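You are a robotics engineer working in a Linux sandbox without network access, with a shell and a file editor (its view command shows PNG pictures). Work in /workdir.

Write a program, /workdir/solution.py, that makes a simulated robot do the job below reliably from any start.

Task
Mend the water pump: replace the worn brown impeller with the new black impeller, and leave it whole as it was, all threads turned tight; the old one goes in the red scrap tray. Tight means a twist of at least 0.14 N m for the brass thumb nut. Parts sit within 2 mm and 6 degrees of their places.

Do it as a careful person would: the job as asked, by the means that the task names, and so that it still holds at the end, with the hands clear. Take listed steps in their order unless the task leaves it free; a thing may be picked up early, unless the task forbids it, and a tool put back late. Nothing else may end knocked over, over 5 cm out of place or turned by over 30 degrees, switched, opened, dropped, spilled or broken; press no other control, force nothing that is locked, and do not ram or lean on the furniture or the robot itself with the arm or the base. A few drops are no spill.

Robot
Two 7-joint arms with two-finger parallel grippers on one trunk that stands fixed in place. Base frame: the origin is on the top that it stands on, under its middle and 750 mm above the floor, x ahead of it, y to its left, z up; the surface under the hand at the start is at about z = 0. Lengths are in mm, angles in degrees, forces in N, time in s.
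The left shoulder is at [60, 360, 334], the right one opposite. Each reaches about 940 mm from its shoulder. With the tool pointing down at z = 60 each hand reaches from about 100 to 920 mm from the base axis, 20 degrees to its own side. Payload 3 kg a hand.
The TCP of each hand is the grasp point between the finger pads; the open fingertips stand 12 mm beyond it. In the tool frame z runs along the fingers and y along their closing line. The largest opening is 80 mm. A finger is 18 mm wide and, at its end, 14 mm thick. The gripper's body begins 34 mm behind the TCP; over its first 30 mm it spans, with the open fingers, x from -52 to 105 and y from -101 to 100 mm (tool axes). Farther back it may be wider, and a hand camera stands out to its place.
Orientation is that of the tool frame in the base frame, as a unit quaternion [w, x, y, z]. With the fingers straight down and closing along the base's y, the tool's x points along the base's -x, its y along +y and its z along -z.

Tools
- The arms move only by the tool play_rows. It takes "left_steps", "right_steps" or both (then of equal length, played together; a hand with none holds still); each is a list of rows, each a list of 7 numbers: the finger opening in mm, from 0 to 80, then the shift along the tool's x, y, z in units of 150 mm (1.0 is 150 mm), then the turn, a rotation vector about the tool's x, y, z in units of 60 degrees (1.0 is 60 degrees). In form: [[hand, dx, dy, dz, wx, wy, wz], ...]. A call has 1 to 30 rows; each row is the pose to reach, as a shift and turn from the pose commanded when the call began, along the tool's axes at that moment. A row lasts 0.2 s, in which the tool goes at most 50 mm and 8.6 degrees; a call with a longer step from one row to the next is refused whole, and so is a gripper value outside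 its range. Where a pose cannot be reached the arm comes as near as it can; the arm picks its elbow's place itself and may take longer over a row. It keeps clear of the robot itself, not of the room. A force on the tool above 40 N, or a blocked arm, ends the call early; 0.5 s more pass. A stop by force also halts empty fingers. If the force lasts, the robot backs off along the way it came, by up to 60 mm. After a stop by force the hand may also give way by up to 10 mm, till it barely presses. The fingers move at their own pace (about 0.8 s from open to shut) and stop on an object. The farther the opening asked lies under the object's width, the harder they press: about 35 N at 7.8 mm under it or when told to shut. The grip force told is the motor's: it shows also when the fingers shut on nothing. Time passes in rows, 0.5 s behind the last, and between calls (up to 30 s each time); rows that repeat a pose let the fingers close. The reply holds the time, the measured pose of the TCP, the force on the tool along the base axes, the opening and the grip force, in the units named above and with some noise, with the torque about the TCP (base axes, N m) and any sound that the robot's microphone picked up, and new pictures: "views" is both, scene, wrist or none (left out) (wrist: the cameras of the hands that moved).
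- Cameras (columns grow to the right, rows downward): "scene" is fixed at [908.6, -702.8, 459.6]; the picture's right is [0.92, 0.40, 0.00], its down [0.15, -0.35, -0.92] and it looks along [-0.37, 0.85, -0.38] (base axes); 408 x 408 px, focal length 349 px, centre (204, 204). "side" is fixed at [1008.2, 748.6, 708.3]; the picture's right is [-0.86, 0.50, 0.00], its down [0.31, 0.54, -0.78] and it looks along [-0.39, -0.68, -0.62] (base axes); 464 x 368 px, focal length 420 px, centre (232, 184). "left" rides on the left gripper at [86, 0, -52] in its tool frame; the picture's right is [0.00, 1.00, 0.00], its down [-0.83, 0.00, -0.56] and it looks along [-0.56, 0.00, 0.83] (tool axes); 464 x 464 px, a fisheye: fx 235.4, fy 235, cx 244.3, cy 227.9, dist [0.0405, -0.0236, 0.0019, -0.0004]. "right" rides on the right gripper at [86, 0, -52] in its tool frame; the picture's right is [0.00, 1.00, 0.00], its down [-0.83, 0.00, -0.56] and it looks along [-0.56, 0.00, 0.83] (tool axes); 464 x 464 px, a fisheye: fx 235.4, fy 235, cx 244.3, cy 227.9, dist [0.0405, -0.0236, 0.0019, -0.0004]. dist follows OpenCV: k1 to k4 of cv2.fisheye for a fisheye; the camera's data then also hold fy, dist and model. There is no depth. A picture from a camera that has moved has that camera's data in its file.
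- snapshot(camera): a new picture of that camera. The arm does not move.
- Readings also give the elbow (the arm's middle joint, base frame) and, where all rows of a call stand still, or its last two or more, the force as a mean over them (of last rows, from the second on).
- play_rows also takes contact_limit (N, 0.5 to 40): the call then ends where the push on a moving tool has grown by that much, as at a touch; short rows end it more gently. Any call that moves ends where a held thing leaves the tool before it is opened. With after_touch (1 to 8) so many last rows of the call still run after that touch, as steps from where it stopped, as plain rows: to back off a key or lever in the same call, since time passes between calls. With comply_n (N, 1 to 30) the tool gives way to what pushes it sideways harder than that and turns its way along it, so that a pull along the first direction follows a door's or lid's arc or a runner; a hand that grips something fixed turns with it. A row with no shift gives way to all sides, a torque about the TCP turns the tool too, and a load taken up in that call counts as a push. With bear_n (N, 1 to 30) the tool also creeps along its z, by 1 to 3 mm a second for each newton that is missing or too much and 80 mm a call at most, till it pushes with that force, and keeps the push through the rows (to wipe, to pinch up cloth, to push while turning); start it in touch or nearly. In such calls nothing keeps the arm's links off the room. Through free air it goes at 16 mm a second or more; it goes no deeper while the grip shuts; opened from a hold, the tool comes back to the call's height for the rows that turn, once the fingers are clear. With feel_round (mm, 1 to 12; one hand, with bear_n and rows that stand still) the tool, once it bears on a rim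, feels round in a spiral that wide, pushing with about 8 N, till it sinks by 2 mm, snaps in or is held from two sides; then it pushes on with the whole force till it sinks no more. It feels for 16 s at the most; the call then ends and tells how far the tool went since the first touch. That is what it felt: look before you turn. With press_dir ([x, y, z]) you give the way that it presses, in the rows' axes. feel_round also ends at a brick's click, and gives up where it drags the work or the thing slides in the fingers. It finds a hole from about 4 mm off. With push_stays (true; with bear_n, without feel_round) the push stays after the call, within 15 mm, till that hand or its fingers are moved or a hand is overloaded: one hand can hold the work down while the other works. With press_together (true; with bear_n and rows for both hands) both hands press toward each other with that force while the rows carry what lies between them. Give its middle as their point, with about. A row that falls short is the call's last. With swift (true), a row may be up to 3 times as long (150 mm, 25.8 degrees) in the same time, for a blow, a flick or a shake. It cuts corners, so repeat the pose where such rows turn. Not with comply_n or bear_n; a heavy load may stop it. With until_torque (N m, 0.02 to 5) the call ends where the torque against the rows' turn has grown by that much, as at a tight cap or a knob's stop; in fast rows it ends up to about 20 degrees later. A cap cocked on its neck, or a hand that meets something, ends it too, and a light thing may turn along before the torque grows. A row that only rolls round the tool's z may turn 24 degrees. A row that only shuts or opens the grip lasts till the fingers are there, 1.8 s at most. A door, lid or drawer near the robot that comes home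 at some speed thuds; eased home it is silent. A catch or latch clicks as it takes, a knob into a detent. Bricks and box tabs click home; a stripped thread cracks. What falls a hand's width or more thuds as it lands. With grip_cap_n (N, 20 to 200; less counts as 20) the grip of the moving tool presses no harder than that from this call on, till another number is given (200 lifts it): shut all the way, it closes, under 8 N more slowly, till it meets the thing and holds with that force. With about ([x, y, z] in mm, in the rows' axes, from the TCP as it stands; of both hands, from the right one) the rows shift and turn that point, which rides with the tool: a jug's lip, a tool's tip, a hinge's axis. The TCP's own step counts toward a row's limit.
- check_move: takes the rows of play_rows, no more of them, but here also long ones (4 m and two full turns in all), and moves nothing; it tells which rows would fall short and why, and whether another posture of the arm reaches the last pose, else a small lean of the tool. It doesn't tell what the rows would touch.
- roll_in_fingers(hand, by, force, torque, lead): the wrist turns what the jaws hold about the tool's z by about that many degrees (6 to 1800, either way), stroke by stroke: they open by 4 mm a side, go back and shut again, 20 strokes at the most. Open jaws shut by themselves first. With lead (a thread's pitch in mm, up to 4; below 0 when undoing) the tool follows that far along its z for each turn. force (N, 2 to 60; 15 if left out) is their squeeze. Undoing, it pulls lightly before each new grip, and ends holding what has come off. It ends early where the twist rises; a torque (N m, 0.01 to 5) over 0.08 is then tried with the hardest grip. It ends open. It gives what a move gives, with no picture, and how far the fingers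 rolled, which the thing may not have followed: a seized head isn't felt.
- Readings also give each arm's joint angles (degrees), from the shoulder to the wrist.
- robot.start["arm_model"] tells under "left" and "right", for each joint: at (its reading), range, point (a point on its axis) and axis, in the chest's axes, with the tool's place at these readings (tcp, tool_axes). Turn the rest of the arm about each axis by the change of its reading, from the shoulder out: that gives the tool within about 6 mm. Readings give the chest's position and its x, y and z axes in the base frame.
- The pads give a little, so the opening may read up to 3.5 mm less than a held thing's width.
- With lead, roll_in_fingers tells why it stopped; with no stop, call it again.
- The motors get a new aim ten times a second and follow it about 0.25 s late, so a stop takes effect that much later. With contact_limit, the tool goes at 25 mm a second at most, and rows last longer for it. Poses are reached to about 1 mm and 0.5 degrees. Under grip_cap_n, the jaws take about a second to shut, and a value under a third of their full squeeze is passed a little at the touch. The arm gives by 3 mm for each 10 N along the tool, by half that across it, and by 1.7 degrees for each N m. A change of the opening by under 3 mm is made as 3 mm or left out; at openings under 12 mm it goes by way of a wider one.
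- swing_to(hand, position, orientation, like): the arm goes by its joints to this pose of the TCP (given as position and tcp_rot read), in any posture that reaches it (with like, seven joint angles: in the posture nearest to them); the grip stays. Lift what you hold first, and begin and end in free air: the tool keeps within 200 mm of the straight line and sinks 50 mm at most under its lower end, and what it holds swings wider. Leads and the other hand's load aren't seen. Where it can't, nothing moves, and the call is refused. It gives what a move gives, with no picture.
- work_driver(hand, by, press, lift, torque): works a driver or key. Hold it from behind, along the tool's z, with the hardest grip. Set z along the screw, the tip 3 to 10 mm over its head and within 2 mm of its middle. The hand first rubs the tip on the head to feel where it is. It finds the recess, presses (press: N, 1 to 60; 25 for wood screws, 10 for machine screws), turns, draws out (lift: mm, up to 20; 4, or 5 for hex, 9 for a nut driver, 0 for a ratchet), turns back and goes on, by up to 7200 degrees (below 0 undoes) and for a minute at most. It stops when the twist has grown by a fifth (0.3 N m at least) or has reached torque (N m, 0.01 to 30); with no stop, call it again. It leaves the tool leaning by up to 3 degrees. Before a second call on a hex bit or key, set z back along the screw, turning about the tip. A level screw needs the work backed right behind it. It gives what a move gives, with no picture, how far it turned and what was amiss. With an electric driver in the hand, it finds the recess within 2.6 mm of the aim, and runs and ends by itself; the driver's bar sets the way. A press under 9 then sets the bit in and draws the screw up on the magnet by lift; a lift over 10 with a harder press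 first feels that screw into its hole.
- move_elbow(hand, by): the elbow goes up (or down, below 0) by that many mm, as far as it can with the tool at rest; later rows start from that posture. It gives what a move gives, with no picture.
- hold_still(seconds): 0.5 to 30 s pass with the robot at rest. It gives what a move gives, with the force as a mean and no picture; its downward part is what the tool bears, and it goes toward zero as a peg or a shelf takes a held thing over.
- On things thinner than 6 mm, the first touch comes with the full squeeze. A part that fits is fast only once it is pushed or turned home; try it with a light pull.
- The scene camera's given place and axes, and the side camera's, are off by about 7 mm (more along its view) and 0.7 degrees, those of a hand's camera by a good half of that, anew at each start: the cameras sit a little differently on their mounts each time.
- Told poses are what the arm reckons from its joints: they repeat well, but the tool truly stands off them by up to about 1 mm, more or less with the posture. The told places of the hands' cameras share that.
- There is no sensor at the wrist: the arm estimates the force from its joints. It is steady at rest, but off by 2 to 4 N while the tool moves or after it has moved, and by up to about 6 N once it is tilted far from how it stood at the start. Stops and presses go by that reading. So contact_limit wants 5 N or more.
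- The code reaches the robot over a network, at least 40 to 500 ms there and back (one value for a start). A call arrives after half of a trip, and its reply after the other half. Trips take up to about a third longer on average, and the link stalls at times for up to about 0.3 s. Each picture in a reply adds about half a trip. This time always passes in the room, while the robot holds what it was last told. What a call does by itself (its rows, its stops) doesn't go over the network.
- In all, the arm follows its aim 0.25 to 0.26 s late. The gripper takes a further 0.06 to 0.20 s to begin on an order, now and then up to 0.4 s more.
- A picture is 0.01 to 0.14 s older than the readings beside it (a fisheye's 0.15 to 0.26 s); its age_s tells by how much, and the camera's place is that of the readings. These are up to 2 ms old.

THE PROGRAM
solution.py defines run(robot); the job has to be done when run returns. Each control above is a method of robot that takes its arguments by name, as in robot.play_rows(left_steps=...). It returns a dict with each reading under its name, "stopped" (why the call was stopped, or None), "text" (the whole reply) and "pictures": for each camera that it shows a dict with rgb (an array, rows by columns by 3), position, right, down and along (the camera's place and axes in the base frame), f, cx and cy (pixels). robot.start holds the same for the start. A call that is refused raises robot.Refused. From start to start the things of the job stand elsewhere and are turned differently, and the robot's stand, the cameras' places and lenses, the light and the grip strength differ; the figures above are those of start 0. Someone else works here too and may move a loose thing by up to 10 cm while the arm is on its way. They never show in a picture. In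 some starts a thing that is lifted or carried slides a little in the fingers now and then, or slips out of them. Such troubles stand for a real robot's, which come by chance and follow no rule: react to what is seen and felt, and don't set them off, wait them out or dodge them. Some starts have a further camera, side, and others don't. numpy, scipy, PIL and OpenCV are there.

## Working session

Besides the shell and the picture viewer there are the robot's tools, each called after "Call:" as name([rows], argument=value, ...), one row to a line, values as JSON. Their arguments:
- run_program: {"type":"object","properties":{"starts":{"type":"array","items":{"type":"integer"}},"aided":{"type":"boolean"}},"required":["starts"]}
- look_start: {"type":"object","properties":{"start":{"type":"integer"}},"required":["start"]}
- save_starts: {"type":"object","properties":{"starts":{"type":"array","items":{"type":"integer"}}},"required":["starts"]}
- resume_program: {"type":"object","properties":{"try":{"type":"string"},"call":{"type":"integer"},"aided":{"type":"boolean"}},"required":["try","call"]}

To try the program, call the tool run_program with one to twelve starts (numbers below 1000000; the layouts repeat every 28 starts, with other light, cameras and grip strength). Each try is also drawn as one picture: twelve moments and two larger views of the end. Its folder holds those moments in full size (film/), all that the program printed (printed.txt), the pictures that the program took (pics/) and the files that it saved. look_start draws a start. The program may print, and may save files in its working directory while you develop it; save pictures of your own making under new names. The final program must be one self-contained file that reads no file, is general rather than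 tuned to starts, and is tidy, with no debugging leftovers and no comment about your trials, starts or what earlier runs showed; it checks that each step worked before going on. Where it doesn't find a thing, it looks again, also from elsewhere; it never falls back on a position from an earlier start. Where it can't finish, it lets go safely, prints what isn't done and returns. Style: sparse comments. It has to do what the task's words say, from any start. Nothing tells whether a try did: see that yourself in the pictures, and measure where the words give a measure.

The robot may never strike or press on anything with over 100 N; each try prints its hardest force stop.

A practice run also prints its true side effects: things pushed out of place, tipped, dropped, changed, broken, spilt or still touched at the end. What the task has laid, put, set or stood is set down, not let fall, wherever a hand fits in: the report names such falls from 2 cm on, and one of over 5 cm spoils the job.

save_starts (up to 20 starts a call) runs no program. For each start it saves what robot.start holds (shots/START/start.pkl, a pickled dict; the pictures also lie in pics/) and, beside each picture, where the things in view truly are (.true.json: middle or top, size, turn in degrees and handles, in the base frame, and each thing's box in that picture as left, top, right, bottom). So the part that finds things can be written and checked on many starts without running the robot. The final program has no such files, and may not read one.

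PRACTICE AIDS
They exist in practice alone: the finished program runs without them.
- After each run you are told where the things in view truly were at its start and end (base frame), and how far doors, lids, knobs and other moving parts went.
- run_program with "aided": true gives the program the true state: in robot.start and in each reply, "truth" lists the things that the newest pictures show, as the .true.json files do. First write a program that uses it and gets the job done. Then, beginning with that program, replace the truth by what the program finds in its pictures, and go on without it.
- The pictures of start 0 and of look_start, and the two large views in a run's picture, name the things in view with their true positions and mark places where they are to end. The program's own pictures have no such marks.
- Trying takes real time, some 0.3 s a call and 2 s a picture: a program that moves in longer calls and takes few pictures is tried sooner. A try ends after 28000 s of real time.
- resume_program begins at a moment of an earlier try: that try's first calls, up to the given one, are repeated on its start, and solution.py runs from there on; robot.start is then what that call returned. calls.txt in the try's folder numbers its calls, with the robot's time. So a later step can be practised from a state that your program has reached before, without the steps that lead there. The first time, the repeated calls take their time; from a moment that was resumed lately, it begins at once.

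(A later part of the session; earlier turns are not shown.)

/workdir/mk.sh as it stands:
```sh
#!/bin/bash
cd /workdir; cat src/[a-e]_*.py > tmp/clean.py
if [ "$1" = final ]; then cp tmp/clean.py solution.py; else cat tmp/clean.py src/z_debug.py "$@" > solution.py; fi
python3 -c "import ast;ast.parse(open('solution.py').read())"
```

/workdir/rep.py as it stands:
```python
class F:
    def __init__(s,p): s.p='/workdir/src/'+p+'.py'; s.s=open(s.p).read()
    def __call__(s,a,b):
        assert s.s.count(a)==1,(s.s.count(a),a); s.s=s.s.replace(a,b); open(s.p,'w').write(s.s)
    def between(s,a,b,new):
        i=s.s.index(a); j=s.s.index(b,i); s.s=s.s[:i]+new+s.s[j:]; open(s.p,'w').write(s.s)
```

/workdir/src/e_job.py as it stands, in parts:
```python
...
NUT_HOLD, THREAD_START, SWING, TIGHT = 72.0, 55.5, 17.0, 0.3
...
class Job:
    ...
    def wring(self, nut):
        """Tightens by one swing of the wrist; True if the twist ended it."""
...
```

```bash
cd /workdir && sed -n 1,300p src/e_job.py
```

```text
# ---------------------------------------------------------------- the job

SLANT = 45.0  # the tilt at which the palm passes beside the shaft
TILTS = (0, 15, -15, 30, -30, 52)
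NUT_HOLD, THREAD_START, SWING, TIGHT = 72.0, 55.5, 17.0, 0.3
SURE = {'cup': 0.33, 'housing': 0.45}
STATIONS = [(x, y) for y in (-130, -380, 120, 370) for x in (460, 620)]


def sure(name, fit):
    return fit.score > SURE.get(name, 0.4)


def righting(axis):
    """The tilt that stands a held part, its axis given in tool axes, most nearly upright, and the lean that is left."""
    need = wrap(np.degrees(np.arctan2(axis[0], -axis[2])), 11)
    tilt = np.clip(need, min(TILTS), max(TILTS))
    return tilt, abs(need - tilt)


class Job:
    def __init__(self, robot):
        self.left, self.right = Arm(robot, 'left'), Arm(robot, 'right')
        self.pump, self.board, self.tray = Thing('pump'), Thing('board'), Thing('tray')
        self.nuts = [self.part('nut', stud, (x, -95)) for stud, x in zip(STUDS, (90, 40, -10, -60))]
        self.ring, self.housing, self.cup, self.worn, self.new = (self.part(name, (0, 0), spot) for name, spot in (
            ('ring', (60, -45)), ('housing', (-50, -15)), ('cup', (45, 38)),
            ('worn impeller', (-40, 88)), ('new impeller', (-40, 88))))
        self.things = []

    @staticmethod
    def part(name, home, spot):
        """Home and phase are its place and yaw on the pump, spot its place on the board, line the way it is gripped."""
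        part = Thing(name)
        part.home, part.phase, part.spot, part.line = home, 0.0, np.array(spot, float), 90.0
        part.tight = part.laid = False
        return part

    def others(self, part=None):
        return [t for t in self.things if t is not part and t not in (self.left.load, self.right.load)]

    def home(self, part):
        return self.pump.local(*part.home)

    # ------------------------------------------------------------ getting about

    def travel(self, arm, goal, opening=None):
        self.make_way(arm)
        self.go(arm, goal, arm.opening if opening is None else opening)

    def go(self, arm, goal, opening):
        if not self.fly(arm, goal, opening) and 'at its end' in arm.report:
            arm.unwind()
            self.fly(arm, goal, opening)

    def fly(self, arm, goal, opening):
        """Goes to the goal, rising on the way as far as the things in between demand."""
        speed, clearance = (125, 18) if arm.load else (170, 12)
        path = np.linspace(arm.aim, goal, 2 * arm.count(goal, speed) + 1)
        points = np.vstack([hand_points(max(opening, arm.width)), arm.load_points()])
        need = maximum_filter1d([lowest(self.others(), pose, points, 14) + clearance for pose in path], 5)
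        index = np.arange(len(path))
        path[:, 2] = np.max(np.maximum(need, path[:, 2]) - 17 * abs(index[:, None] - index), axis=1)
        if path[0, 2] > arm.aim[2] + 1 and not arm.move(path[0], speed=125):
            return False
        return arm.follow(path[2::2], opening, free=True)

    def park(self, arm):
        if not arm.parked:
            self.go(arm, pose_at((480, 560 * arm.sign), 340), 80)
            arm.parked = True

    def make_way(self, arm):
        self.park(self.left if arm is self.right else self.right)

    # ------------------------------------------------------------ finding

    def views(self, arm, poses):
        views = []
        for pose in poses:
            self.travel(arm, pose, None if arm.load else 80)
            views.append(arm.look())
            if arm.load:
                views[-1].hide(arm.load.points())
        return views

    def circle(self, arm, xy, rounds):
        """Views from several sides: each round is the yaw, the tilt, how far past xy the TCP stands, and its height."""
        yaws = [arm.mid_yaw(xy) - arm.sign * turn for turn, *_ in rounds]
        return self.views(arm, [pose_at(xy + past * unit(yaw), z, yaw, tilt) for yaw, (_, tilt, past, z) in zip(yaws, rounds)])

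    def pump_views(self, arm):
        return self.circle(arm, self.pump.xy, [(-120, 30, 10, 200), (0, 10, 50, 160), (110, 10, 50, 160)])

    def survey(self, arm, name, stations):
        """Looks from high above, station by station, till the thing shows."""
        for y in stations:
            views = self.views(arm, [pose_at((540, y), 300, 0, 15)])
            fit = match(views, name, at((530, y), 0), np.eye(3), 220, 90)
            if max(scores(views, name, fit.centre[None], fit.turn[None], slack)[0] for slack in (0, 6)) > 0.55:
                return fit
        raise Stuck('found no ' + name)

    def set_up(self):
        """Finds the things and calibrates both cameras on the closed pump."""
        for arm in (self.left, self.right):
            for attempt in range(3):
                if not self.things or attempt:
                    self.pump.adopt(self.survey(arm, 'pump', (40, 220, -140)))
                    self.assume_closed()
                views = self.pump_views(arm)
                if calibrate(arm, views, self.pump):
                    break
            else:
                raise Stuck('the pump does not look as expected')
            if arm is self.left:
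                self.tray.adopt(self.survey(arm, 'tray', (380, 220, 540)))
        fit = either_way(views, Fit(0, self.pump.centre + UP * (SEAT + self.housing.half), self.pump.turn))
        if fit.turn[:, 0] @ self.pump.turn[:, 0] < 0:
            self.pump.turn = self.pump.turn * [-1, -1, 1]
        self.assume_closed()
        small = Thing('small board')
        for thing in (self.board, small):
            thing.adopt(self.survey(self.right, thing.name, (-320, -160, -480)))
        self.things += [self.board, small, self.tray]
        self.new.centre = small.centre
        self.search(self.right, self.new)

    def assume_closed(self):
        self.things = [self.pump, self.ring, self.housing, self.cup, self.worn] + self.nuts
        for part in self.things[1:]:
            self.seat(part, part.kind.seat, self.pump.yaw)

    def seat(self, part, z, yaw):
        part.centre, part.turn, part.mounted = at(self.home(part), z + part.half), rotation(UP * yaw), True

    def track_pump(self, arm, views):
        """Brings the pump and the parts on it up to date; False if it had to be sought elsewhere."""
        pump, name = self.pump, 'pump' if self.housing.mounted else 'open pump'
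        fit = match(views, name, pump.centre, pump.turn, 8, 4)
        there = sure(name, fit)
        if not there:
            fit = self.survey(arm, name, pump.xy[1] + np.array([0, -150, 150]))
        turn = rotation(UP * wrap(bearing(fit.turn[:, 0]) - pump.yaw, 0, 180))
        shift = fit.centre - turn @ pump.centre
        for thing in [pump] + [part for part in self.things if part.mounted]:
            thing.centre, thing.turn = turn @ thing.centre + shift, turn @ thing.turn
        return there

    def hidden_by_cup(self, views):
        """Steel hardly shows on steel, so a seated cup is known by the impeller that it hides."""
        inner = self.new if self.new.mounted else self.worn
        return not sure(inner.name, match(views, inner.name, inner.centre, inner.turn, 3, 30))

    def confirm(self, arm, part):
        """Takes one look to see that the part is where it should be, and searches for it if it isn't."""
        views = [arm.look()]
        if part.mounted and not self.track_pump(arm, views):
            return False
        swing = {0: 10 * (part.lean > 5), 60: 30, 360: 10}[part.kind.period]
        fit = match(views, part.name, part.centre, part.turn, 8, swing)
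        if part is self.cup and part.mounted:
            there = self.hidden_by_cup(views)
        else:
            there = sure(part.name, fit) and distance(fit.centre, part.xy) < (4 if part.mounted and part.name != 'nut' else 12)
        if not there:
            self.search(arm, part)
        elif part.mounted:
            part.turn = fit.turn
        else:
            part.adopt(fit)
        return there

    def on_pump(self, arm, part):
        """Whether the part is on its stud or on the shaft, at whatever height."""
        views = self.pump_views(arm)
        while not self.track_pump(arm, views):
            views = self.pump_views(arm)
        span, seat = (4 if part.name == 'nut' else 35), part.kind.seat
        middle = at(self.home(part), seat + part.half)
        turn, swing = (self.pump.turn, 4) if part is self.housing else (np.eye(3), part.kind.period / 2)
        fit = max((match(views, part.name, middle + UP * rise, turn, 2, swing, rise + 1) for rise in (0, span)),
                  key=lambda fit: fit.score)
        if part is self.housing:
            fit = either_way(views, fit)
        z = fit.centre[2] - part.half
        if fit.score > 0.45 and distance(fit.centre, middle) < 3.5 and z > seat - 6:
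            self.seat(part, seat if z < seat + 5 or part.name == 'nut' else z, bearing(fit.turn[:, 0]))
        elif part is self.cup and self.hidden_by_cup(views):
            self.seat(part, seat, self.pump.yaw)
        return part.mounted

    def search(self, arm, part):
        """Finds a part wherever and however it lies: on the pump, near its last place, or elsewhere on the bench."""
        part.mounted = part.laid = False
        self.things = [thing for thing in self.things if thing is not part]
        found = (distance(part.xy, self.home(part)) < 90 and self.on_pump(arm, part)) or \
            any(self.comb(arm, part, np.array(xy)) for xy in [part.xy] + STATIONS)
        if not found:
            raise Stuck('found no ' + part.name)
        if distance(part.xy, self.home(part)) < 5 and not part.mounted:
            self.seat(part, max(part.z, part.kind.seat), part.yaw)
        self.things.append(part)

    def review(self, arm):
        """Something was in the way: searches for whichever part has been moved from its place on the board."""
        views = self.views(arm, [pose_at(self.board.xy + [50, side], 190, 0, 34) for side in (-70, 70)])
        for part in self.others():
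            if part.kind and self.laid_out(part) and not self.scrapped(part):
                if not sure(part.name, match(views, part.name, part.centre, part.turn, 3)):
                    self.search(arm, part)

    def comb(self, arm, part, xy):
        """Spots the part from above xy, then makes sure of it from close by."""
        if arm is self.right and xy[1] > 300:
            arm = self.left
        xy = np.clip(xy, (420, -520), (650, 520))
        high = self.views(arm, [pose_at(xy + [50, side], 210, 0, 34) for side in (-40, 40)])
        ruled_out = [t.points() for t in self.things if t.name == part.name]
        for candidate in range(3):
            fit = self.hunt(high, part, xy, 170, ruled_out)
            if fit.score < 0.3:
                break
            close = self.circle(arm, fit.centre[:2], [(turn, 0, -10, fit.centre[2] + 75) for turn in (-110, -10, 90)])
            better = self.hunt(close, part, fit.centre[:2], 15, ruled_out)
            if sure(part.name, better):
                part.adopt(better)
                return True
            ruled_out.append(fit.centre + part.hull @ fit.turn.T)
        return False

    def hunt(self, views, part, xy, reach, ruled_out):
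        for view in views:
            for points in ruled_out:
                view.hide(points)
        return hunt(views, part, self.things, xy, reach)

    # ------------------------------------------------------------ taking and putting

    def grasp(self, arm, part, tilts, wish=None):
        """The best pose to grip the part in, or None. A part for the shaft is gripped at a slant, across the pump."""
        slanted, period = tilts == [SLANT], part.kind.period
        lines = np.arange(0, 360, 60 if period == 60 else 5)
        if part.mounted:
            lines = [line for line in lines if abs(wrap(part.yaw + line - self.pump.yaw - 90, 0, 180)) <= (30 if period == 60 else 2.5)]
        elif part is self.housing:
            lines = [part.line] if slanted else [line for line in lines if abs(unit(line)[0]) < 0.6]
        if wish is None:
            wish = arm.outward(part.xy) + 10 if part.mounted else -60.0 * (arm is self.left)
        axis = part.turn[:, 2]
        aim = part.centre + (axis * (part.kind.hold - part.half) if part.lean < 50 else UP * 3)
        things, hand, options = self.others(part), hand_points(part.kind.opening), []
        for closing in [part.turn[:, :2] @ unit(line) for line in lines] + [axis, -axis] * (part.name == 'nut'):
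            yaw, roll = wrap(bearing(closing) - 90, arm.mid_yaw(part.xy)), bearing([np.hypot(*closing[:2]), closing[2]])
            for tilt in tilts * int(abs(roll) < 22):
                pose = pose_at(aim[:2] + 2 * slanted * unit(yaw), aim[2], yaw, tilt, roll)
                excess = max(0, lowest(things, pose, hand, 1.5) + 0.5 - aim[2]) * (not part.mounted)
                if excess < (3 if slanted else 9):
                    askew = righting(axis @ attitude(pose))[1] + 200 * abs(closing @ axis)
                    cost = 6 * excess + askew + abs(roll) / 2 + abs(tilt) / 10 + abs(yaw - wish) / 30
                    options.append((cost, raised(pose, excess)))
        options.sort(key=lambda option: option[0])
        return next((pose for _, pose in options[:4] + options[4::8] if arm.reaches([raised(pose, 100), pose])), None)

    def take(self, arm, part, tilts):
        """Grips the part after a look from just above it; None if there is no way to, False if it has to be tried anew."""
        self.make_way(arm)
        hover = self.grasp(arm, part, tilts)
        if hover is None:
            return None
        self.travel(arm, raised(hover, 45), part.kind.opening)
        pose = self.grasp(arm, part, tilts, hover[3]) if self.confirm(arm, part) else None
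        if pose is None or distance(pose, arm.pos) > 15 or np.abs(pose - arm.aim)[3:].max() > 35:
            return False
        arm.move(np.r_[pose[:2], arm.aim[2], pose[3:]])
        arm.move(raised(pose, 28))
        arm.ease(pose)
        if arm.pos[2] < pose[2] + 4:
            arm.grip(part.kind.grip)
            if arm.holds(part):
                if part.mounted:
                    part.line = pose[3] + 90 - part.yaw
                    part.approach = pose[3] - self.pump.yaw
                self.lift(arm, part, SHAFT_TOP + 8 if part.mounted else part.z + 20)
                return True
            arm.grip(part.kind.opening)
        arm.rise(45)
        self.search(arm, part)
        self.review(self.right)
        return False

    def lift(self, arm, part, z):
        arm.seize(part)
        arm.offset[1] = 0
        part.mounted = part.laid = part.tight = False
        arm.move(raised(arm.aim, z - part.z), speed=60, free=False)

    def spot(self, arm, part):
```

```bash
cd /workdir && sed -n 301,600p src/e_job.py
```

```text
        """A pose that sets the held part down as upright as can be, with room to take it again, and the floor there."""
        tilt = righting(arm.twist[:, 2])[0]
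        line = attitude(pose_at((0, 0), 0, 0, tilt)) @ arm.twist[:, :2] @ unit(part.line)
        wish = 90 - bearing(line) if part is self.housing else 0
        things, hand = self.others(), hand_points(part.kind.opening)
        places = self.board.xy + box(range(-60, 161, 5), range(-195, 200, 5), [0])[:, :2]
        floors = np.array([BOARD_TOP * self.board.covers(xy, 0) for xy in places])
        order = np.argsort(np.linalg.norm(places - self.board.xy - part.spot, axis=1) + 100 * (floors == 0))
        for yaw in wrap(wish + np.array([0, 60, -60, 120, 180]), arm.mid_yaw(self.board.xy)):
            for xy, floor in zip(places[order], floors[order]):
                pose = raised(arm.bringing(xy, floor, yaw, tilt), -1)
                rim = np.vstack([pose[:2] + (arm.load_points() @ attitude(pose).T)[:, :2], xy])
                if floor and not self.board.covers(rim, 0) or skyline(things, rim, 10).max() > floor:
                    continue
                pose[2] = max(pose[2], floor + 0.5 - np.min(hand @ attitude(pose)[2]))
                again = pose_at(xy, floor + part.kind.hold + 1, yaw - wish, SLANT * (part.name != 'nut'))
                if all(lowest(things, p, hand, 4) < p[2] for p in (pose, again)):
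                    if arm.reaches([raised(pose, 100), pose]):
                        return pose, floor
                    break
        raise Stuck('no room for the ' + part.name)

    def put(self, arm, part, pose, floor):
        """Sets the held part down; False, still holding it, where something is in the way."""
        self.travel(arm, raised(pose, 36))
        arm.move(raised(pose, 36))
        arm.ease(pose)
        if np.linalg.norm(arm.pos - pose[:3]) > 15:
            arm.rise(40)
            return False
        arm.release()
        part.settle(floor)
        arm.rise(48)
        part.laid = True
        self.confirm(arm, part)
        return True

    def lay_down(self, arm, part):
        for attempt in range(3):
            pose, floor = self.spot(arm, part)
            if self.put(arm, part, pose, floor):
                return
            part.spot = pose[:2] - self.board.xy + RANDOM.uniform(-40, 40, 2)
            self.review(arm)
        raise Stuck('no room for the ' + part.name)

    def lay_out(self, part):
        """Moves a part, from wherever it is, to the board or beside it."""
        arm = self.right
        if part.name == 'nut' and part.mounted:
            held = self.unscrew(part)
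        else:
            held = self.take(arm, part, [SLANT] if part.mounted else list(TILTS))
        if held:
            self.lay_down(arm, part)
        elif held is None:
            self.search(arm, part)

    def laid_out(self, part):
        on_board = abs(part.z - BOARD_TOP) < 2 and self.board.covers(part.xy, part.kind.radius)
        return not part.mounted and part.lean < 3 and (part.laid or on_board)

    def until(self, done, step, part, what):
        """Repeats a step till it has worked; a part that slips is searched for first."""
        for attempt in range(8):
            if done(part):
                return
            try:
                step(part)
            except Slipped as slip:
                arm, lost = slip.args
                arm.grip(lost.kind.opening)
                arm.rise(60)
                self.search(arm, lost)
        if not done(part):
            raise Stuck('could not %s the %s' % (what, part.name))

    # ------------------------------------------------------------ the nuts

    def nut_yaw(self, nut):
        """The middle of a span of yaws that keeps the hand off the shaft and the outlet, and the yaw to spin at."""
        outward, corner = bearing(self.home(nut) - self.pump.xy), bearing(nut.home)
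        middle = self.right.mid_yaw(self.home(nut))
        options = [(wrap(outward + far + side * 37, middle), side, far)
                   for far in (0, 180) for side in ([np.sign(corner)] if abs(corner) < 90 else [1, -1])]
        yaw, side, _ = min(options, key=lambda o: 10 * max(0, abs(o[0] - middle) - 130) + o[2] / 2 + abs(o[0] - 45) / 10)
        return yaw, yaw - 5 * side

    def straddle(self, nut):
        """Lowers the open fingers round a nut on its stud."""
        arm, yaw = self.right, self.nut_yaw(nut)[1]
        self.travel(arm, pose_at(nut.xy, 125, yaw), 32)
        if not self.confirm(arm, nut):
            return False
        arm.move(pose_at(nut.xy, 90, yaw))
        arm.ease(pose_at(nut.xy, NUT_HOLD, yaw))
        if arm.pos[2] > NUT_HOLD + 4:
            arm.rise(45)
            return False
        return True

    def spin(self, nut, sense):
        """Spins a loose nut by stroking it with both open fingers; sense 1 undoes."""
        arm, middle = self.right, pose_at(nut.xy, NUT_HOLD, self.nut_yaw(nut)[1])
        arm.move(middle, 27, free=False)
        loop = [(-10, -2.8), (10, -2.8), (10, 2.8), (-10, 2.8)]
        arm.play([(middle + np.r_[attitude(middle) @ [x, y * sense, 0], 0, 0, 0], 24) for x, y in [(-10, 0)] + loop * 7 + [(0, 0)]])

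    def stroke(self, nut, z, rise):
        """Grips the nut at height z and undoes it by one swing of the wrist, rising as it goes."""
        arm, yaw = self.right, self.nut_yaw(nut)[0]
        start, end = pose_at(nut.xy, z, yaw - SWING), pose_at(nut.xy, z + rise, yaw + SWING)
        back = [(pose, 27) for pose in np.linspace(arm.aim, start, 6)[1:]]
        turn = [(pose, 0) for pose in np.linspace(start, end, 6)]
        arm.play(back + back[-1:] + turn + turn[-1:] * 3)

    def unscrew(self, nut):
        arm = self.right
        if not self.straddle(nut):
            return False
        for attempt in range(7):
            for _ in range(2 * (attempt % 2 == 0)):
                self.stroke(nut, NUT_HOLD, 0)
                arm.grip(27)
            for _ in range(4 if attempt == 0 else 1):
                self.spin(nut, 1)
            self.stroke(nut, THREAD_START + 20, 4)
            if arm.holds(nut) and arm.pos[2] > THREAD_START + 22.5:
                nut.centre = arm.pos - UP * 10
                self.lift(arm, nut, STUD_TOP + 16)
                return True
            arm.move(raised(arm.aim, -4), free=False)
            arm.grip(27)
        arm.rise(50)
        return False

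    def wring(self, nut):
        """Tightens by one swing of the wrist; True if the twist ended it."""
        arm, yaw = self.right, self.nut_yaw(nut)[0]
        start, *swing = (pose_at(nut.xy, NUT_HOLD, yaw + turn) for turn in np.linspace(SWING, -SWING, 11))
        arm.move(start, 27, hold=1, free=False)
        arm.grip(0)
        arm.follow(swing, 0, until_torque=TIGHT)
        tight = 'torque' in arm.stopped and arm.holds(nut)
        arm.grip(27)
        return tight

    def tighten(self, nut):
        """The twist reads noisily, so it has to stop the wrist three times."""
        if not self.straddle(nut):
            return
        firm, spins = 0, 4
        for stroke in range(12):
            for _ in range(spins):
                self.spin(nut, -1)
            firm, spins = (firm + 1, 0) if self.wring(nut) else (max(firm - 1, 0), 1)
            if firm == 3:
                break
        self.right.move(pose_at(nut.xy, 125, self.nut_yaw(nut)[1]), 32)
        self.seat(nut, FLANGE_TOP, 0)
        nut.tight = firm == 3

    # ------------------------------------------------------------ scrapping and fitting

    def scrapped(self, part):
        return part.laid and self.tray.covers(part.xy, 10)

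    def scrap(self, part):
        arm = self.left
        held = None if part.mounted else self.take(arm, part, [0])
        if held is None and self.tray.covers(part.xy, 10):
            part.laid = True
        elif held is None:
            self.lay_out(part)
        elif held:
            view = self.views(arm, [pose_at(self.tray.xy, 100)])
            fit = match(view, 'tray', self.tray.centre, self.tray.turn, 120, 20)
            self.tray.adopt(fit if sure('tray', fit) else self.survey(arm, 'tray', (380, 220, 540)))
            if not self.put(arm, part, raised(arm.bringing(self.tray.xy, TRAY_FLOOR, 0, 0), -1), TRAY_FLOOR):
                raise Stuck('the tray is blocked')

    def misturn(self, part):
        period = part.kind.period
        return wrap(part.yaw - self.pump.yaw - part.phase, 0, period) if period else 0.0

    def fitted(self, part):
        return part.mounted and part.z < part.kind.seat + 2 and abs(self.misturn(part)) < 5 and (part.tight or part.name != 'nut')

    def fit(self, part):
        """One step toward having the part on the pump."""
        nut = part.name == 'nut'
        if nut and part.mounted and not part.tight:
            return self.tighten(part)
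        ready = not part.mounted and part.lean < 3 and (nut or self.laid_out(part))
        held = self.take(self.right, part, [0] if nut else [SLANT]) if ready else None
        if held is None:
            self.lay_out(part)
        elif held and not self.mount(part):
            self.lay_down(self.right, part)

    def mount(self, part):
        """Threads the held part onto its stud or the shaft; False, still holding it, if it won't go."""
        arm, nut = self.right, part.name == 'nut'
        top, rest, tilt = (STUD_TOP + 28, THREAD_START, 0) if nut else (SHAFT_TOP + 13, part.kind.seat, SLANT)
        yaw = self.nut_yaw(part)[1] if nut else self.pump.yaw + part.approach
        yaw = wrap(yaw, arm.mid_yaw(self.pump.xy))
        for attempt in range(3):
            self.travel(arm, arm.bringing(self.home(part), top, yaw, tilt))
            view = arm.look()
            if not nut:
                self.check_hold(arm, view, part)
            view.hide(part.points())
            if part is not self.housing and not self.track_pump(arm, [view]):
                continue
            yaw = arm.aim[3] - np.clip(self.misturn(part), -10, 10)
            arm.move(arm.bringing(self.home(part), STUD_TOP + 8 if nut else top - 3, yaw, tilt), speed=60, hold=1)
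            if self.thread(arm, arm.bringing(self.home(part), rest, yaw, tilt), 6.5 if nut else 14):
                arm.release()
                self.seat(part, rest, part.yaw)
                if not nut:
                    arm.rise(45, 80)
                    self.confirm(arm, part)
                return True
            arm.move(raised(arm.aim, top - part.z), speed=60, free=False)
        return False

    def check_hold(self, arm, view, part):
        """Sees how the part really sits in the fingers."""
        housing = part is self.housing
        fit = match([view], part.name, part.centre, arm.squash() @ part.turn, 4, 8 * housing, 6)
        sunk = part.centre[2] - fit.centre[2]
        if sure(part.name, fit) and distance(fit.centre, part.xy) < 6:
            part.centre = at(fit.centre, part.centre[2] - (sunk if 4.5 < sunk < 14 else 0))
            part.turn = fit.turn if housing else part.turn
            arm.seize(part)

    @staticmethod
    def thread(arm, goal, slack):
        """Lowers the held part to the goal, feeling for the hole where it catches; it may have slid by slack in the fingers."""
        for attempt in range(5):
            before = arm.pos[2]
            arm.ease(raised(arm.aim, goal[2] - 2 - arm.aim[2]), 10)
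            if arm.pos[2] > goal[2] + 2.5:
                arm.feel()
            if arm.pos[2] < goal[2] + (6.5 if arm.pos[2] < before - 1 else slack):
                return True
        return False

    def inspect(self):
        """Looks the finished work over, and puts right what isn't in its place."""
        views = self.pump_views(self.right)
        self.track_pump(self.right, views)
        for part in [self.ring] + self.nuts:
            if not sure(part.name, match(views, part.name, part.centre, part.turn, 3)):
                self.search(self.right, part)
                self.until(self.fitted, self.fit, part, 'fit')
        self.travel(self.left, pose_at(self.worn.xy, 90))
        self.confirm(self.left, self.worn)
        self.until(self.scrapped, self.scrap, self.worn, 'scrap')

    def work(self):
        self.set_up()
        for part in self.nuts + [self.ring, self.housing, self.cup]:
            self.until(self.laid_out, self.lay_out, part, 'take off')
        self.travel(self.right, pose_at(self.pump.xy, 150, wrap(self.pump.yaw + self.cup.approach, self.right.mid_yaw(self.pump.xy)), SLANT))
        self.confirm(self.right, self.worn)
        self.new.phase = self.worn.yaw - self.pump.yaw
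        self.until(self.laid_out, self.lay_out, self.worn, 'take off')
        self.new.approach = self.worn.approach
        self.until(self.scrapped, self.scrap, self.worn, 'scrap')
        for part in [self.new, self.cup, self.housing, self.ring] + [self.nuts[i] for i in (3, 1, 2, 0)]:
            self.until(self.fitted, self.fit, part, 'fit')
        self.inspect()

    def withdraw(self):
        """Sets down whatever is still held, and takes both hands away."""
        for arm in (self.right, self.left):
            part, arm.load = arm.load, None
            if part:
                arm.ease(raised(arm.aim, -part.z), 8)
                arm.grip(part.kind.opening)
            elif arm.opening < 27:
                arm.grip(34)
            self.park(arm)


def run(robot):
    job = Job(robot)
    try:
        job.work()
    except (Stuck, robot.Refused) as trouble:
        print('The pump is not mended:', trouble)
    job.withdraw()
```

```bash
cd /workdir && cat src/z_debug.py && cat lg.sh && ls runs | tail -12 && grep -n "wring\|tighten" runs/025_start20/log.txt | head -60
```

```text
# ================================================================ development logging
import json, sys, traceback, builtins
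np.set_printoptions(suppress=True, precision=1, linewidth=200)
_log, META, STATE = open('log.txt', 'w'), [], {'t': 0, 'truth': [], 'depth': 0}
TRUE = {'pump': 'water pump base', 'open pump': 'water pump base', 'nut': 'brass thumb nut', 'ring': 'blue slinger ring', 'housing': 'cream pump housing', 'cup': 'steel liner cup',
        'worn impeller': 'worn brown impeller', 'new impeller': 'black impeller', 'tray': 'red scrap tray', 'board': 'pump board', 'small board': 'new part board'}
def log(*a): builtins.print('%4.0f' % STATE['t'] + ' ' * STATE['depth'], *a, file=_log, flush=True)
def versus(name, centre, turn):
    c = [t for t in STATE['truth'] if t['name'] == TRUE.get(name)]
    if not c: return ''
    t = min(c, key=lambda t: distance(t['centre'], centre)); e = centre - t['centre']
    per = {'housing': 360, 'pump': 180, 'open pump': 180}.get(name, 60 if 'imp' in name else 0)
    return 'err %s' % (e if name in KINDS else e[:2]) + (' yaw %.1f' % wrap(bearing(turn[:, 0]) - t['yaw'] - 30 * (per == 60), 0, per) if per else '') + (' TILT %d' % t['tilt'] if t['tilt'] > 1 else '')
class Spy:
    def __init__(s, robot): s.r, s.start, s.Refused = robot, robot.start, robot.Refused
    def snapshot(s, camera):
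        o = s.r.snapshot(camera=camera); arm = sys._getframe(1).f_locals['self']; f, tag = sys._getframe(2), []
        while f and len(tag) < 4: tag.append(f.f_code.co_name); f = f.f_back
        STATE['truth'] = [t for t in o.get('truth', []) if 'centre' in t and t['name'] in TRUE.values()]
        META.append({'n': len(META) + 1, 'tag': ' '.join(tag), 'side': camera, 'pos': list(arm.pos), 'rot': arm.rot.tolist(), 'w': arm.width, 't': STATE['t'], 'mount': list(arm.mount), 'cast': (np.zeros(3) + arm.cast).tolist(),
                     'truth': [{k: t[k] for k in ('name', 'centre', 'yaw', 'tilt', 'foot_top_z')} for t in STATE['truth']]})
        json.dump(META, open('meta.json', 'w')); return o
    def swing_to(s, **k): return s.r.swing_to(**k)
    def check_move(s, **k):
        o = s.r.check_move(**k)
        if 'short' in o['text']: log('~ no reach', o['text'][:160].replace('\n', ' '))
        return o
    def play_rows(s, **k):
        o = s.r.play_rows(**k); STATE['t'] = o['t']; h = 'left' if 'left_steps' in k else 'right'; STATE['o'] = o
        notes = [l for l in o['text'].split('\n') if not l.startswith(('left_', 'right_', 'chest', 't:', 'right joints', 'left joints', 'stops so far'))]
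        if notes and 'as much as' not in o['text'] and 'torque grew' not in str(o['stopped']) and 'since the first touch' not in o['text']: log('!', [n.split('; the commanded')[0][-90:] for n in notes], np.array(o[h + '_position']), np.array(o[h + '_force']))
        return o
def spy(owner, name, after=None, before=None):
    f = getattr(owner, name) if owner else globals()[name]; static = owner and isinstance(owner.__dict__[name], staticmethod)
    def g(*a, **k):
        if before: before(*a, **k); STATE['depth'] += 1
        try: r = f(*a, **k)
        finally: STATE['depth'] -= bool(before)
        if after: after(r, *a, **k)
        return r
    if owner: setattr(owner, name, staticmethod(g) if static else g)
    else: globals()[name] = g
lean_of = lambda t: np.degrees(np.arccos(np.clip(t[2, 2], -1, 1)))
spy(None, 'match', lambda r, v, name, c, *a: sys._getframe(2).f_code.co_name != 'calibrate' and log('. #%d' % len(META), name, '%.2f' % r.score, 'd', r.centre - c, versus(name, r.centre, r.turn)))
spy(None, 'hunt', lambda r, v, part, *a: log('. #%d hunt' % len(META), part.name, '%.2f' % r.score, r.centre, 'lean %.0f' % lean_of(r.turn), versus(part.name, r.centre, r.turn)))
spy(None, 'calibrate', lambda r, arm, v, p: log('calibrate', r, arm.mount, versus('pump', p.centre, p.turn)))
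for n in ('lay_out', 'fit', 'scrap'): spy(Job, n, before=lambda job, part, n=n: log(n.upper(), part.name))
spy(Job, 'search', lambda r, job, arm, part: log('found', part.name, part.centre, 'lean %.0f' % part.lean, 'mounted' * part.mounted), lambda job, arm, part: log('SEARCH', part.name))
spy(Job, 'review', before=lambda *a: log('REVIEW'))
spy(Arm, 'unwind', before=lambda *a: log('UNWIND'))
spy(Job, 'wring', lambda r, *a: log('wring %d' % r))
spy(Job, 'stroke', lambda r, job, nut, z, rise: rise and log('pull', job.right.pos - at(nut.xy, z + rise), job.right.width))
spy(Job, 'inspect', before=lambda job: log('inspect'))
spy(Job, 'grasp', lambda r, job, arm, part, tilts, wish=None: (r is None or wish is not None) and log('grasp', r))
spy(Arm, 'ease', lambda r, arm, goal, *a: (not r or arm.load) and log('ease', arm.pos - goal[:3], np.array(STATE['o'][arm.side + '_force']), *(['w', arm.width, arm.squeeze] if arm.load else [])))
spy(Arm, 'feel', lambda r, arm: log('felt', arm.pos, arm.width))
_run = run
def run(robot):
    try: _run(Spy(robot))
    except Exception: log(traceback.format_exc()); builtins.print(traceback.format_exc()[-200:])
    log('END')
#!/bin/bash
sed 's/  */ /g; s/\[ /[/g; s/ \]/]/g; s/ \[\]$//' $1/log.txt | cut -c1-${2:-330}
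022_start14
022_start47
022_start7
022_start9
023_start47
024_start47
025_start14
025_start15
025_start16
025_start18
025_start20
025_start9
122: 794  wring 0
123: 810  wring 0
124: 825  wring 0
125: 840  wring 0
126: 855  wring 0
127: 867  wring 1
128: 873  wring 0
129: 888  wring 0
130: 901  wring 1
131: 908  wring 0
132: 921  wring 1
133: 926  wring 1
137: 968  wring 1
138: 976  wring 0
139: 988  wring 1
140: 994  wring 0
141:1009  wring 0
142:1024  wring 0
143:1037  wring 1
144:1042  wring 1
145:1046  wring 1
154:1115  wring 0
155:1128  wring 1
156:1134  wring 1
157:1139  wring 1
166:1205  wring 1
167:1210  wring 1
168:1214  wring 1
178:1283  wring 0
179:1296  wring 1
180:1300  wring 1
181:1304  wring 1
```

```bash
cd /workdir && (time python3 dev/fake2.py "[28]" 0.004) 2>&1 | tail -30 | cut -c1-400; wc -l dev/fake2.py
```

```text
The pump is not mended: could not take off the cup
28 BAD t 693 pics 76 ['drop nut 90', 'HIT 3 [439.1 138.4 120.5]', 'drop cup 90']

real	0m13.994s
user	0m12.749s
sys	0m0.230s
102 dev/fake2.py
```

```bash
cd /workdir && cat dev/fake2.py | cut -c1-260
```

```text
# logic test: kinematic robot, vision replaced by truth; slips and moves by chance
import sys,pickle,copy,types,traceback,numpy as np
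sys.path.insert(0,'/workdir'); from kin import layout
src=''.join(open(f'/workdir/src/{n}.py').read() for n in('a_base','b_world','c_see','d_arm','e_job')); open('/workdir/tmp/clean.py','w').write(src)
exec(compile(src,'/workdir/tmp/clean.py','exec'))
time=types.SimpleNamespace(sleep=lambda s:0); np.set_printoptions(suppress=True,precision=1,linewidth=200)
class View:
    def __init__(s,p,arm): s.picture={'rgb':np.zeros((464,464,3))}; s.hidden=[]
    def hide(s,p): s.hidden.append(p.mean(0))
def scores(views,name,c,t,slack): return [match(views,name,c[0],t[0],3,3).score]
def calibrate(arm,views,pump): return True
def visible(t):
    if 'impeller' in t.name and t.mounted and W.get('cup').mounted: return False
    return not(t.name=='cup' and t.mounted and W.get('housing').mounted)
def match(views,name,centre,turn,reach,swing=0,rise=0,tip=0):
    for t in W.T:
        if t.name!=name.replace('open ','') or not visible(t): continue
        per={'housing':360,'nut':0,'ring':0,'cup':0,'worn impeller':60,'new impeller':60}.get(t.name,180)
        d=t.centre-centre; dy=wrap(t.yaw-bearing(turn[:,0]),0,per) if per else 0; a=t.turn[:,2]@turn[:,2]
        if t.name in('ring','new impeller'): a=abs(a)
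        if t.lean>5 and t.kind: dy=0
        if max(abs(d[:2]))<reach+2 and abs(d[2])<rise+7 and abs(dy)<swing+5 and a>.95:
            return Fit(.7,centre+d*[1,1,rise>0]+G.normal(0,.3,3)*[1,1,rise>0],rotation(UP*dy)@turn)
    return Fit(.1,centre,turn)
def hunt(views,part,things,xy,reach):
    for t in W.T:
        if t.name==part.name and max(abs(t.xy-xy))<reach and all(distance(h,t.xy)>8 for h in views[0].hidden): return Fit(.7,t.centre+G.normal(0,.3,3),t.turn.copy())
    return Fit(.1,at(xy,10),np.eye(3))
class World:
    class Refused(Exception): pass
    def get(s,n): return [t for t in s.T if t.name==n][0]
    def __init__(s,n,slip):
        s.start=pickle.load(open(f'/workdir/shots/{n}/start.pkl','rb')); d=layout(n); s.slip=slip; s.ev=[]; s.pics=0; s.moved=not slip
        mk=lambda k,name,dy=0:Thing(name,d[k]['centre'][:2],0,d[k]['yaw']+dy)
        p=s.pump=mk('water pump base','pump'); s.T=[p,mk('pump board','board',-90),mk('new part board','small board'),mk('red scrap tray','tray')]
        for name,h in [('ring',(0,0)),('housing',(0,0)),('cup',(0,0)),('worn impeller',(0,0))]+[('nut',h) for h in STUDS]:
            t=Thing(name,p.local(*h),KINDS[name].seat,p.yaw+30*('imp' in name)); t.mounted=True; t.tight=name=='nut'; s.T.append(t)
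        t=mk('black impeller','new impeller',30); t.turn=rotation([d['black impeller']['tilt'],0,0])@t.turn; t.centre[2]=d['black impeller']['centre'][2]; s.T.append(t)
        s.o={k:copy.copy(v) for k,v in s.start.items()}; s.held=None
        s.P={h:np.array(s.o[h+'_position'],float) for h in('left','right')}; s.R={h:Rot.from_quat(np.roll(s.o[h+'_tcp_rot'],-1)) for h in('left','right')}
    def snapshot(s,camera):
        s.pics+=1; s.o['t']+=1.5
        c=[t for t in s.T if t.kind and not t.mounted and t is not s.held and distance(t.xy,s.P[camera])<6 and t.name!='worn impeller']
        if c and not s.moved and G.random()<.1: s.moved=True; s.land(c[0],100,False); s.ev.append('moved '+c[0].name)
        return {'pictures':{camera:None}}
    def check_move(s,**k): s.o['t']+=.4; return {'text':'every row is in reach'}
    def axis(s,t): return [h for h in (STUDS if t.name=='nut' else [(0,0)]) if distance(s.pump.local(*h),t.xy)<2.5 and t.lean<8]
    def floor(s,t):
        if s.axis(t): return THREAD_START if t.name=='nut' else t.kind.seat
        return float(skyline([o for o in s.T if o is not t and (not o.kind or o.mounted)],t.xy[None],0)[0])
    def land(s,t,r,tumble):
        while True:
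            t.centre=t.centre+at(G.uniform(-r,r,2),0); t.centre[0]=np.clip(t.centre[0],370,700)
            if all(distance(t.xy,o.xy)>o.kind.radius+t.kind.radius+35*('housing' in (t.name,o.name)) for o in s.T if o.kind and o is not t) and distance(t.xy,s.pump.xy)>125+40*(t.name=='housing'): break
        lean=G.choice([0,20] if t.name=='housing' else [0,90,180]) if tumble else 0
        t.turn=rotation(UP*G.uniform(0,360))@rotation([lean,0,0])@rotation(UP*G.uniform(0,360)*(t.kind.period!=60)); t.centre=t.centre+UP*(s.floor(t)-t.z); return lean
    def play_rows(s,contact_limit=None,**k):
        h='left' if 'left_steps' in k else 'right'; rows=np.array(k[h+'_steps']); assert 0<len(rows)<=30; s.o['stopped']=None; s.o['text']=''; s.o[h+'_ft_torque']=[0,0,0]
        lp,lr=np.zeros(3),Rot.identity(); P0,R0=s.P[h],s.R[h]; s.o['t']+=.2*len(rows)+.8
        near=[t for t in s.T if t.name=='nut' and t.mounted and distance(t.xy,P0)<4 and P0[2]<80]
        if len(rows)==30 and rows[0][0]==24 and near and not near[0].tight: near[0].centre[2]=np.clip(near[0].centre[2]-1.7*np.sign(rows[1][2]),59,65.5)
        for r in rows:
            p,q=r[1:4]*150,Rot.from_rotvec(r[4:]*60,degrees=True)
            assert np.linalg.norm(p-lp)<=50 and np.degrees((lr.inv()*q).magnitude())<=8.6,(p,lp,r); turn=(lr.inv()*q).as_rotvec()[2]; lp,lr=p,q
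            s.P[h],s.R[h]=P0+R0.apply(p),R0*q; w=r[0]; t=s.held; M=s.R[h].as_matrix()
            if t is not None and w>t.kind.grip+1:
                s.held=None; f=s.floor(t); t.mounted=bool(s.axis(t))
                if not(t.name=='nut' and t.mounted and t.z<f):
                    if t.z-f>8: s.ev.append('FALL %s %.0f'%(t.name,t.z-f))
                    t.settle(f)
            elif t is None and w in(0,25,35):
                c=[t for t in s.T if t.kind and t.kind.grip==w and distance(t.xy,s.P[h])<12 and abs(t.centre[2]+5-s.P[h][2])<14 and visible(t)]
                if c: t=s.held=c[-1] if len(c)==1 else max(c,key=lambda t:t.centre[2]); s.off=(t.centre-s.P[h])@M; s.tw=M.T@t.turn
            t=s.held
            if t is None:
                bad=lowest([o for o in s.T if distance(o.xy,s.P[h])>14 or not o.kind],np.r_[s.P[h],Rot.from_matrix(M*[-1,1,-1]).as_euler('ZXY',degrees=True)[[0,2,1]]],hand_points(w),0)-s.P[h][2]
                if bad>1 and not any(e.startswith('HIT') for e in s.ev[-1:]): s.ev.append('HIT %.0f %s'%(bad,s.P[h]))
                continue
            if t.name=='nut' and t.mounted and t.z<55:
                s.P[h]=at(s.P[h],min(s.P[h][2],76))
                if turn<-.01: t.tight=False
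                if turn>.01 and t.z<49.1: t.tight=True; s.o['stopped']='torque grew'
                continue
            t.centre,t.turn=s.P[h]+M@s.off,M@s.tw; f=s.floor(t)
            if t.z>f+2: t.mounted=False
            if t.z<f-1.5 and np.linalg.norm(p)>0:
                s.P[h]=s.P[h]+UP*(f-t.z); t.centre=s.P[h]+M@s.off; s.o['stopped']='touch'
                if not contact_limit and not s.axis(t): s.ev.append('RAM '+t.name)
                break
            if not t.mounted and G.random()<s.slip:
                s.held=None; s.o['stopped']='left'; s.o['text']='the held thing left the tool'
                if s.axis(t): t.settle(f); t.mounted=True; s.ev.append('back '+t.name)
                else: s.ev.append('drop %s %d'%(t.name,s.land(t,60,True)))
                break
        s.o[h+'_position']=list(s.P[h]); s.o[h+'_tcp_rot']=list(np.roll(s.R[h].as_quat(),1)); s.o[h+'_gripper_width']=1.7*s.held.kind.radius if s.held else w; s.o[h+'_gripper_force']=20*(s.held is not None)
        return dict(s.o)
for n in eval(sys.argv[1]):
    G=np.random.default_rng(n); W=World(n%28,float(sys.argv[2]))
    try: run(W)
    except Exception: print(traceback.format_exc()[-700:])
    ok=all(t.mounted and t.z<t.kind.seat+1 and (t.name!='nut' or t.tight) and (t.name!='housing' or abs(wrap(t.yaw-W.pump.yaw))<3) for t in W.T if t.kind and t.name!='worn impeller') and W.get('tray').covers(W.get('worn impeller').xy,10)
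    print(n,'OK ' if ok else 'BAD','t %.0f pics %d'%(W.o['t'],W.pics),W.ev,flush=True)
```

```bash
cd /workdir && sed 's/^for n in eval(sys.argv\[1\]):/_g=Job.grasp\ndef g(j,arm,part,tilts,wish=None):\n    r=_g(j,arm,part,tilts,wish)\n    if part.name=="cup": print("grasp",part.centre,part.lean,part.turn[:,2],r, j.pump.xy, j.board.xy)\n    return r\nJob.grasp=g\nfor n in eval(sys.argv[1]):/' dev/fake2.py > tmp/f3.py && python3 tmp/f3.py "[28]" 0.004 2>&1 | tail -14 | cut -c1-250
```

```text
grasp [440.1 136.7  54.5] 1.4787793334710982e-06 [0. 0. 1.] [438.5 138.   59.  139.   45.    0. ] [440.1 136.7] [ 444.3 -199.7]
grasp [439.6 137.3  54.5] 1.4787793334710982e-06 [0. 0. 1.] [438.1 138.6  59.  139.   45.    0. ] [439.6 137.3] [ 444.3 -199.7]
grasp [452.2  12.1  27.3] 89.99999999999999 [ 1.  -0.2  0. ] None [439.6 137.3] [ 444.3 -199.7]
grasp [451.9  11.2  28.1] 89.99999999999999 [ 1.  -0.2  0. ] None [439.6 137.3] [ 444.3 -199.7]
grasp [452.   11.4  26.9] 89.99999999999999 [ 1.  -0.2  0. ] None [439.6 137.3] [ 444.3 -199.7]
grasp [452.7  11.4  27. ] 89.99999999999999 [ 1.  -0.2  0. ] None [439.6 137.3] [ 444.3 -199.7]
grasp [451.5  11.7  26.9] 89.99999999999999 [ 1.  -0.2  0. ] None [439.6 137.3] [ 444.3 -199.7]
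grasp [451.7  11.5  26.9] 89.99999999999999 [ 1.  -0.2  0. ] None [439.6 137.3] [ 444.3 -199.7]
grasp [452.1  11.6  26.9] 89.99999999999999 [ 1.  -0.2  0. ] None [439.6 137.3] [ 444.3 -199.7]
The pump is not mended: could not take off the cup
28 BAD t 693 pics 76 ['drop nut 90', 'HIT 3 [439.1 138.4 120.5]', 'drop cup 90']
```

```bash
cd /workdir && python3 - <<'E'
from rep import F
j=F('e_job')
j('def wring(self, nut):','def wring(self, nut, twist):')
j('until_torque=TIGHT)','until_torque=twist)')
j("""            firm, spins = (firm + 1, 0) if self.wring(nut) else (max(firm - 1, 0), 1)
""","""            stopped = self.wring(nut, TIGHT if stroke < 6 else 0.85 * TIGHT)
            firm, spins = (firm + 1, 0) if stopped else (max(firm - 1, 0), 1)
""")
E
./mk.sh && sed -n '/def wring/,/nut.tight = firm/p' src/e_job.py
```

```text
    def wring(self, nut, twist):
        """Tightens by one swing of the wrist; True if the twist ended it."""
        arm, yaw = self.right, self.nut_yaw(nut)[0]
        start, *swing = (pose_at(nut.xy, NUT_HOLD, yaw + turn) for turn in np.linspace(SWING, -SWING, 11))
        arm.move(start, 27, hold=1, free=False)
        arm.grip(0)
        arm.follow(swing, 0, until_torque=twist)
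        tight = 'torque' in arm.stopped and arm.holds(nut)
        arm.grip(27)
        return tight

    def tighten(self, nut):
        """The twist reads noisily, so it has to stop the wrist three times."""
        if not self.straddle(nut):
            return
        firm, spins = 0, 4
        for stroke in range(12):
            for _ in range(spins):
                self.spin(nut, -1)
            stopped = self.wring(nut, TIGHT if stroke < 6 else 0.85 * TIGHT)
            firm, spins = (firm + 1, 0) if stopped else (max(firm - 1, 0), 1)
            if firm == 3:
                break
        self.right.move(pose_at(nut.xy, 125, self.nut_yaw(nut)[1]), 32)
        self.seat(nut, FLANGE_TOP, 0)
        nut.tight = firm == 3
```

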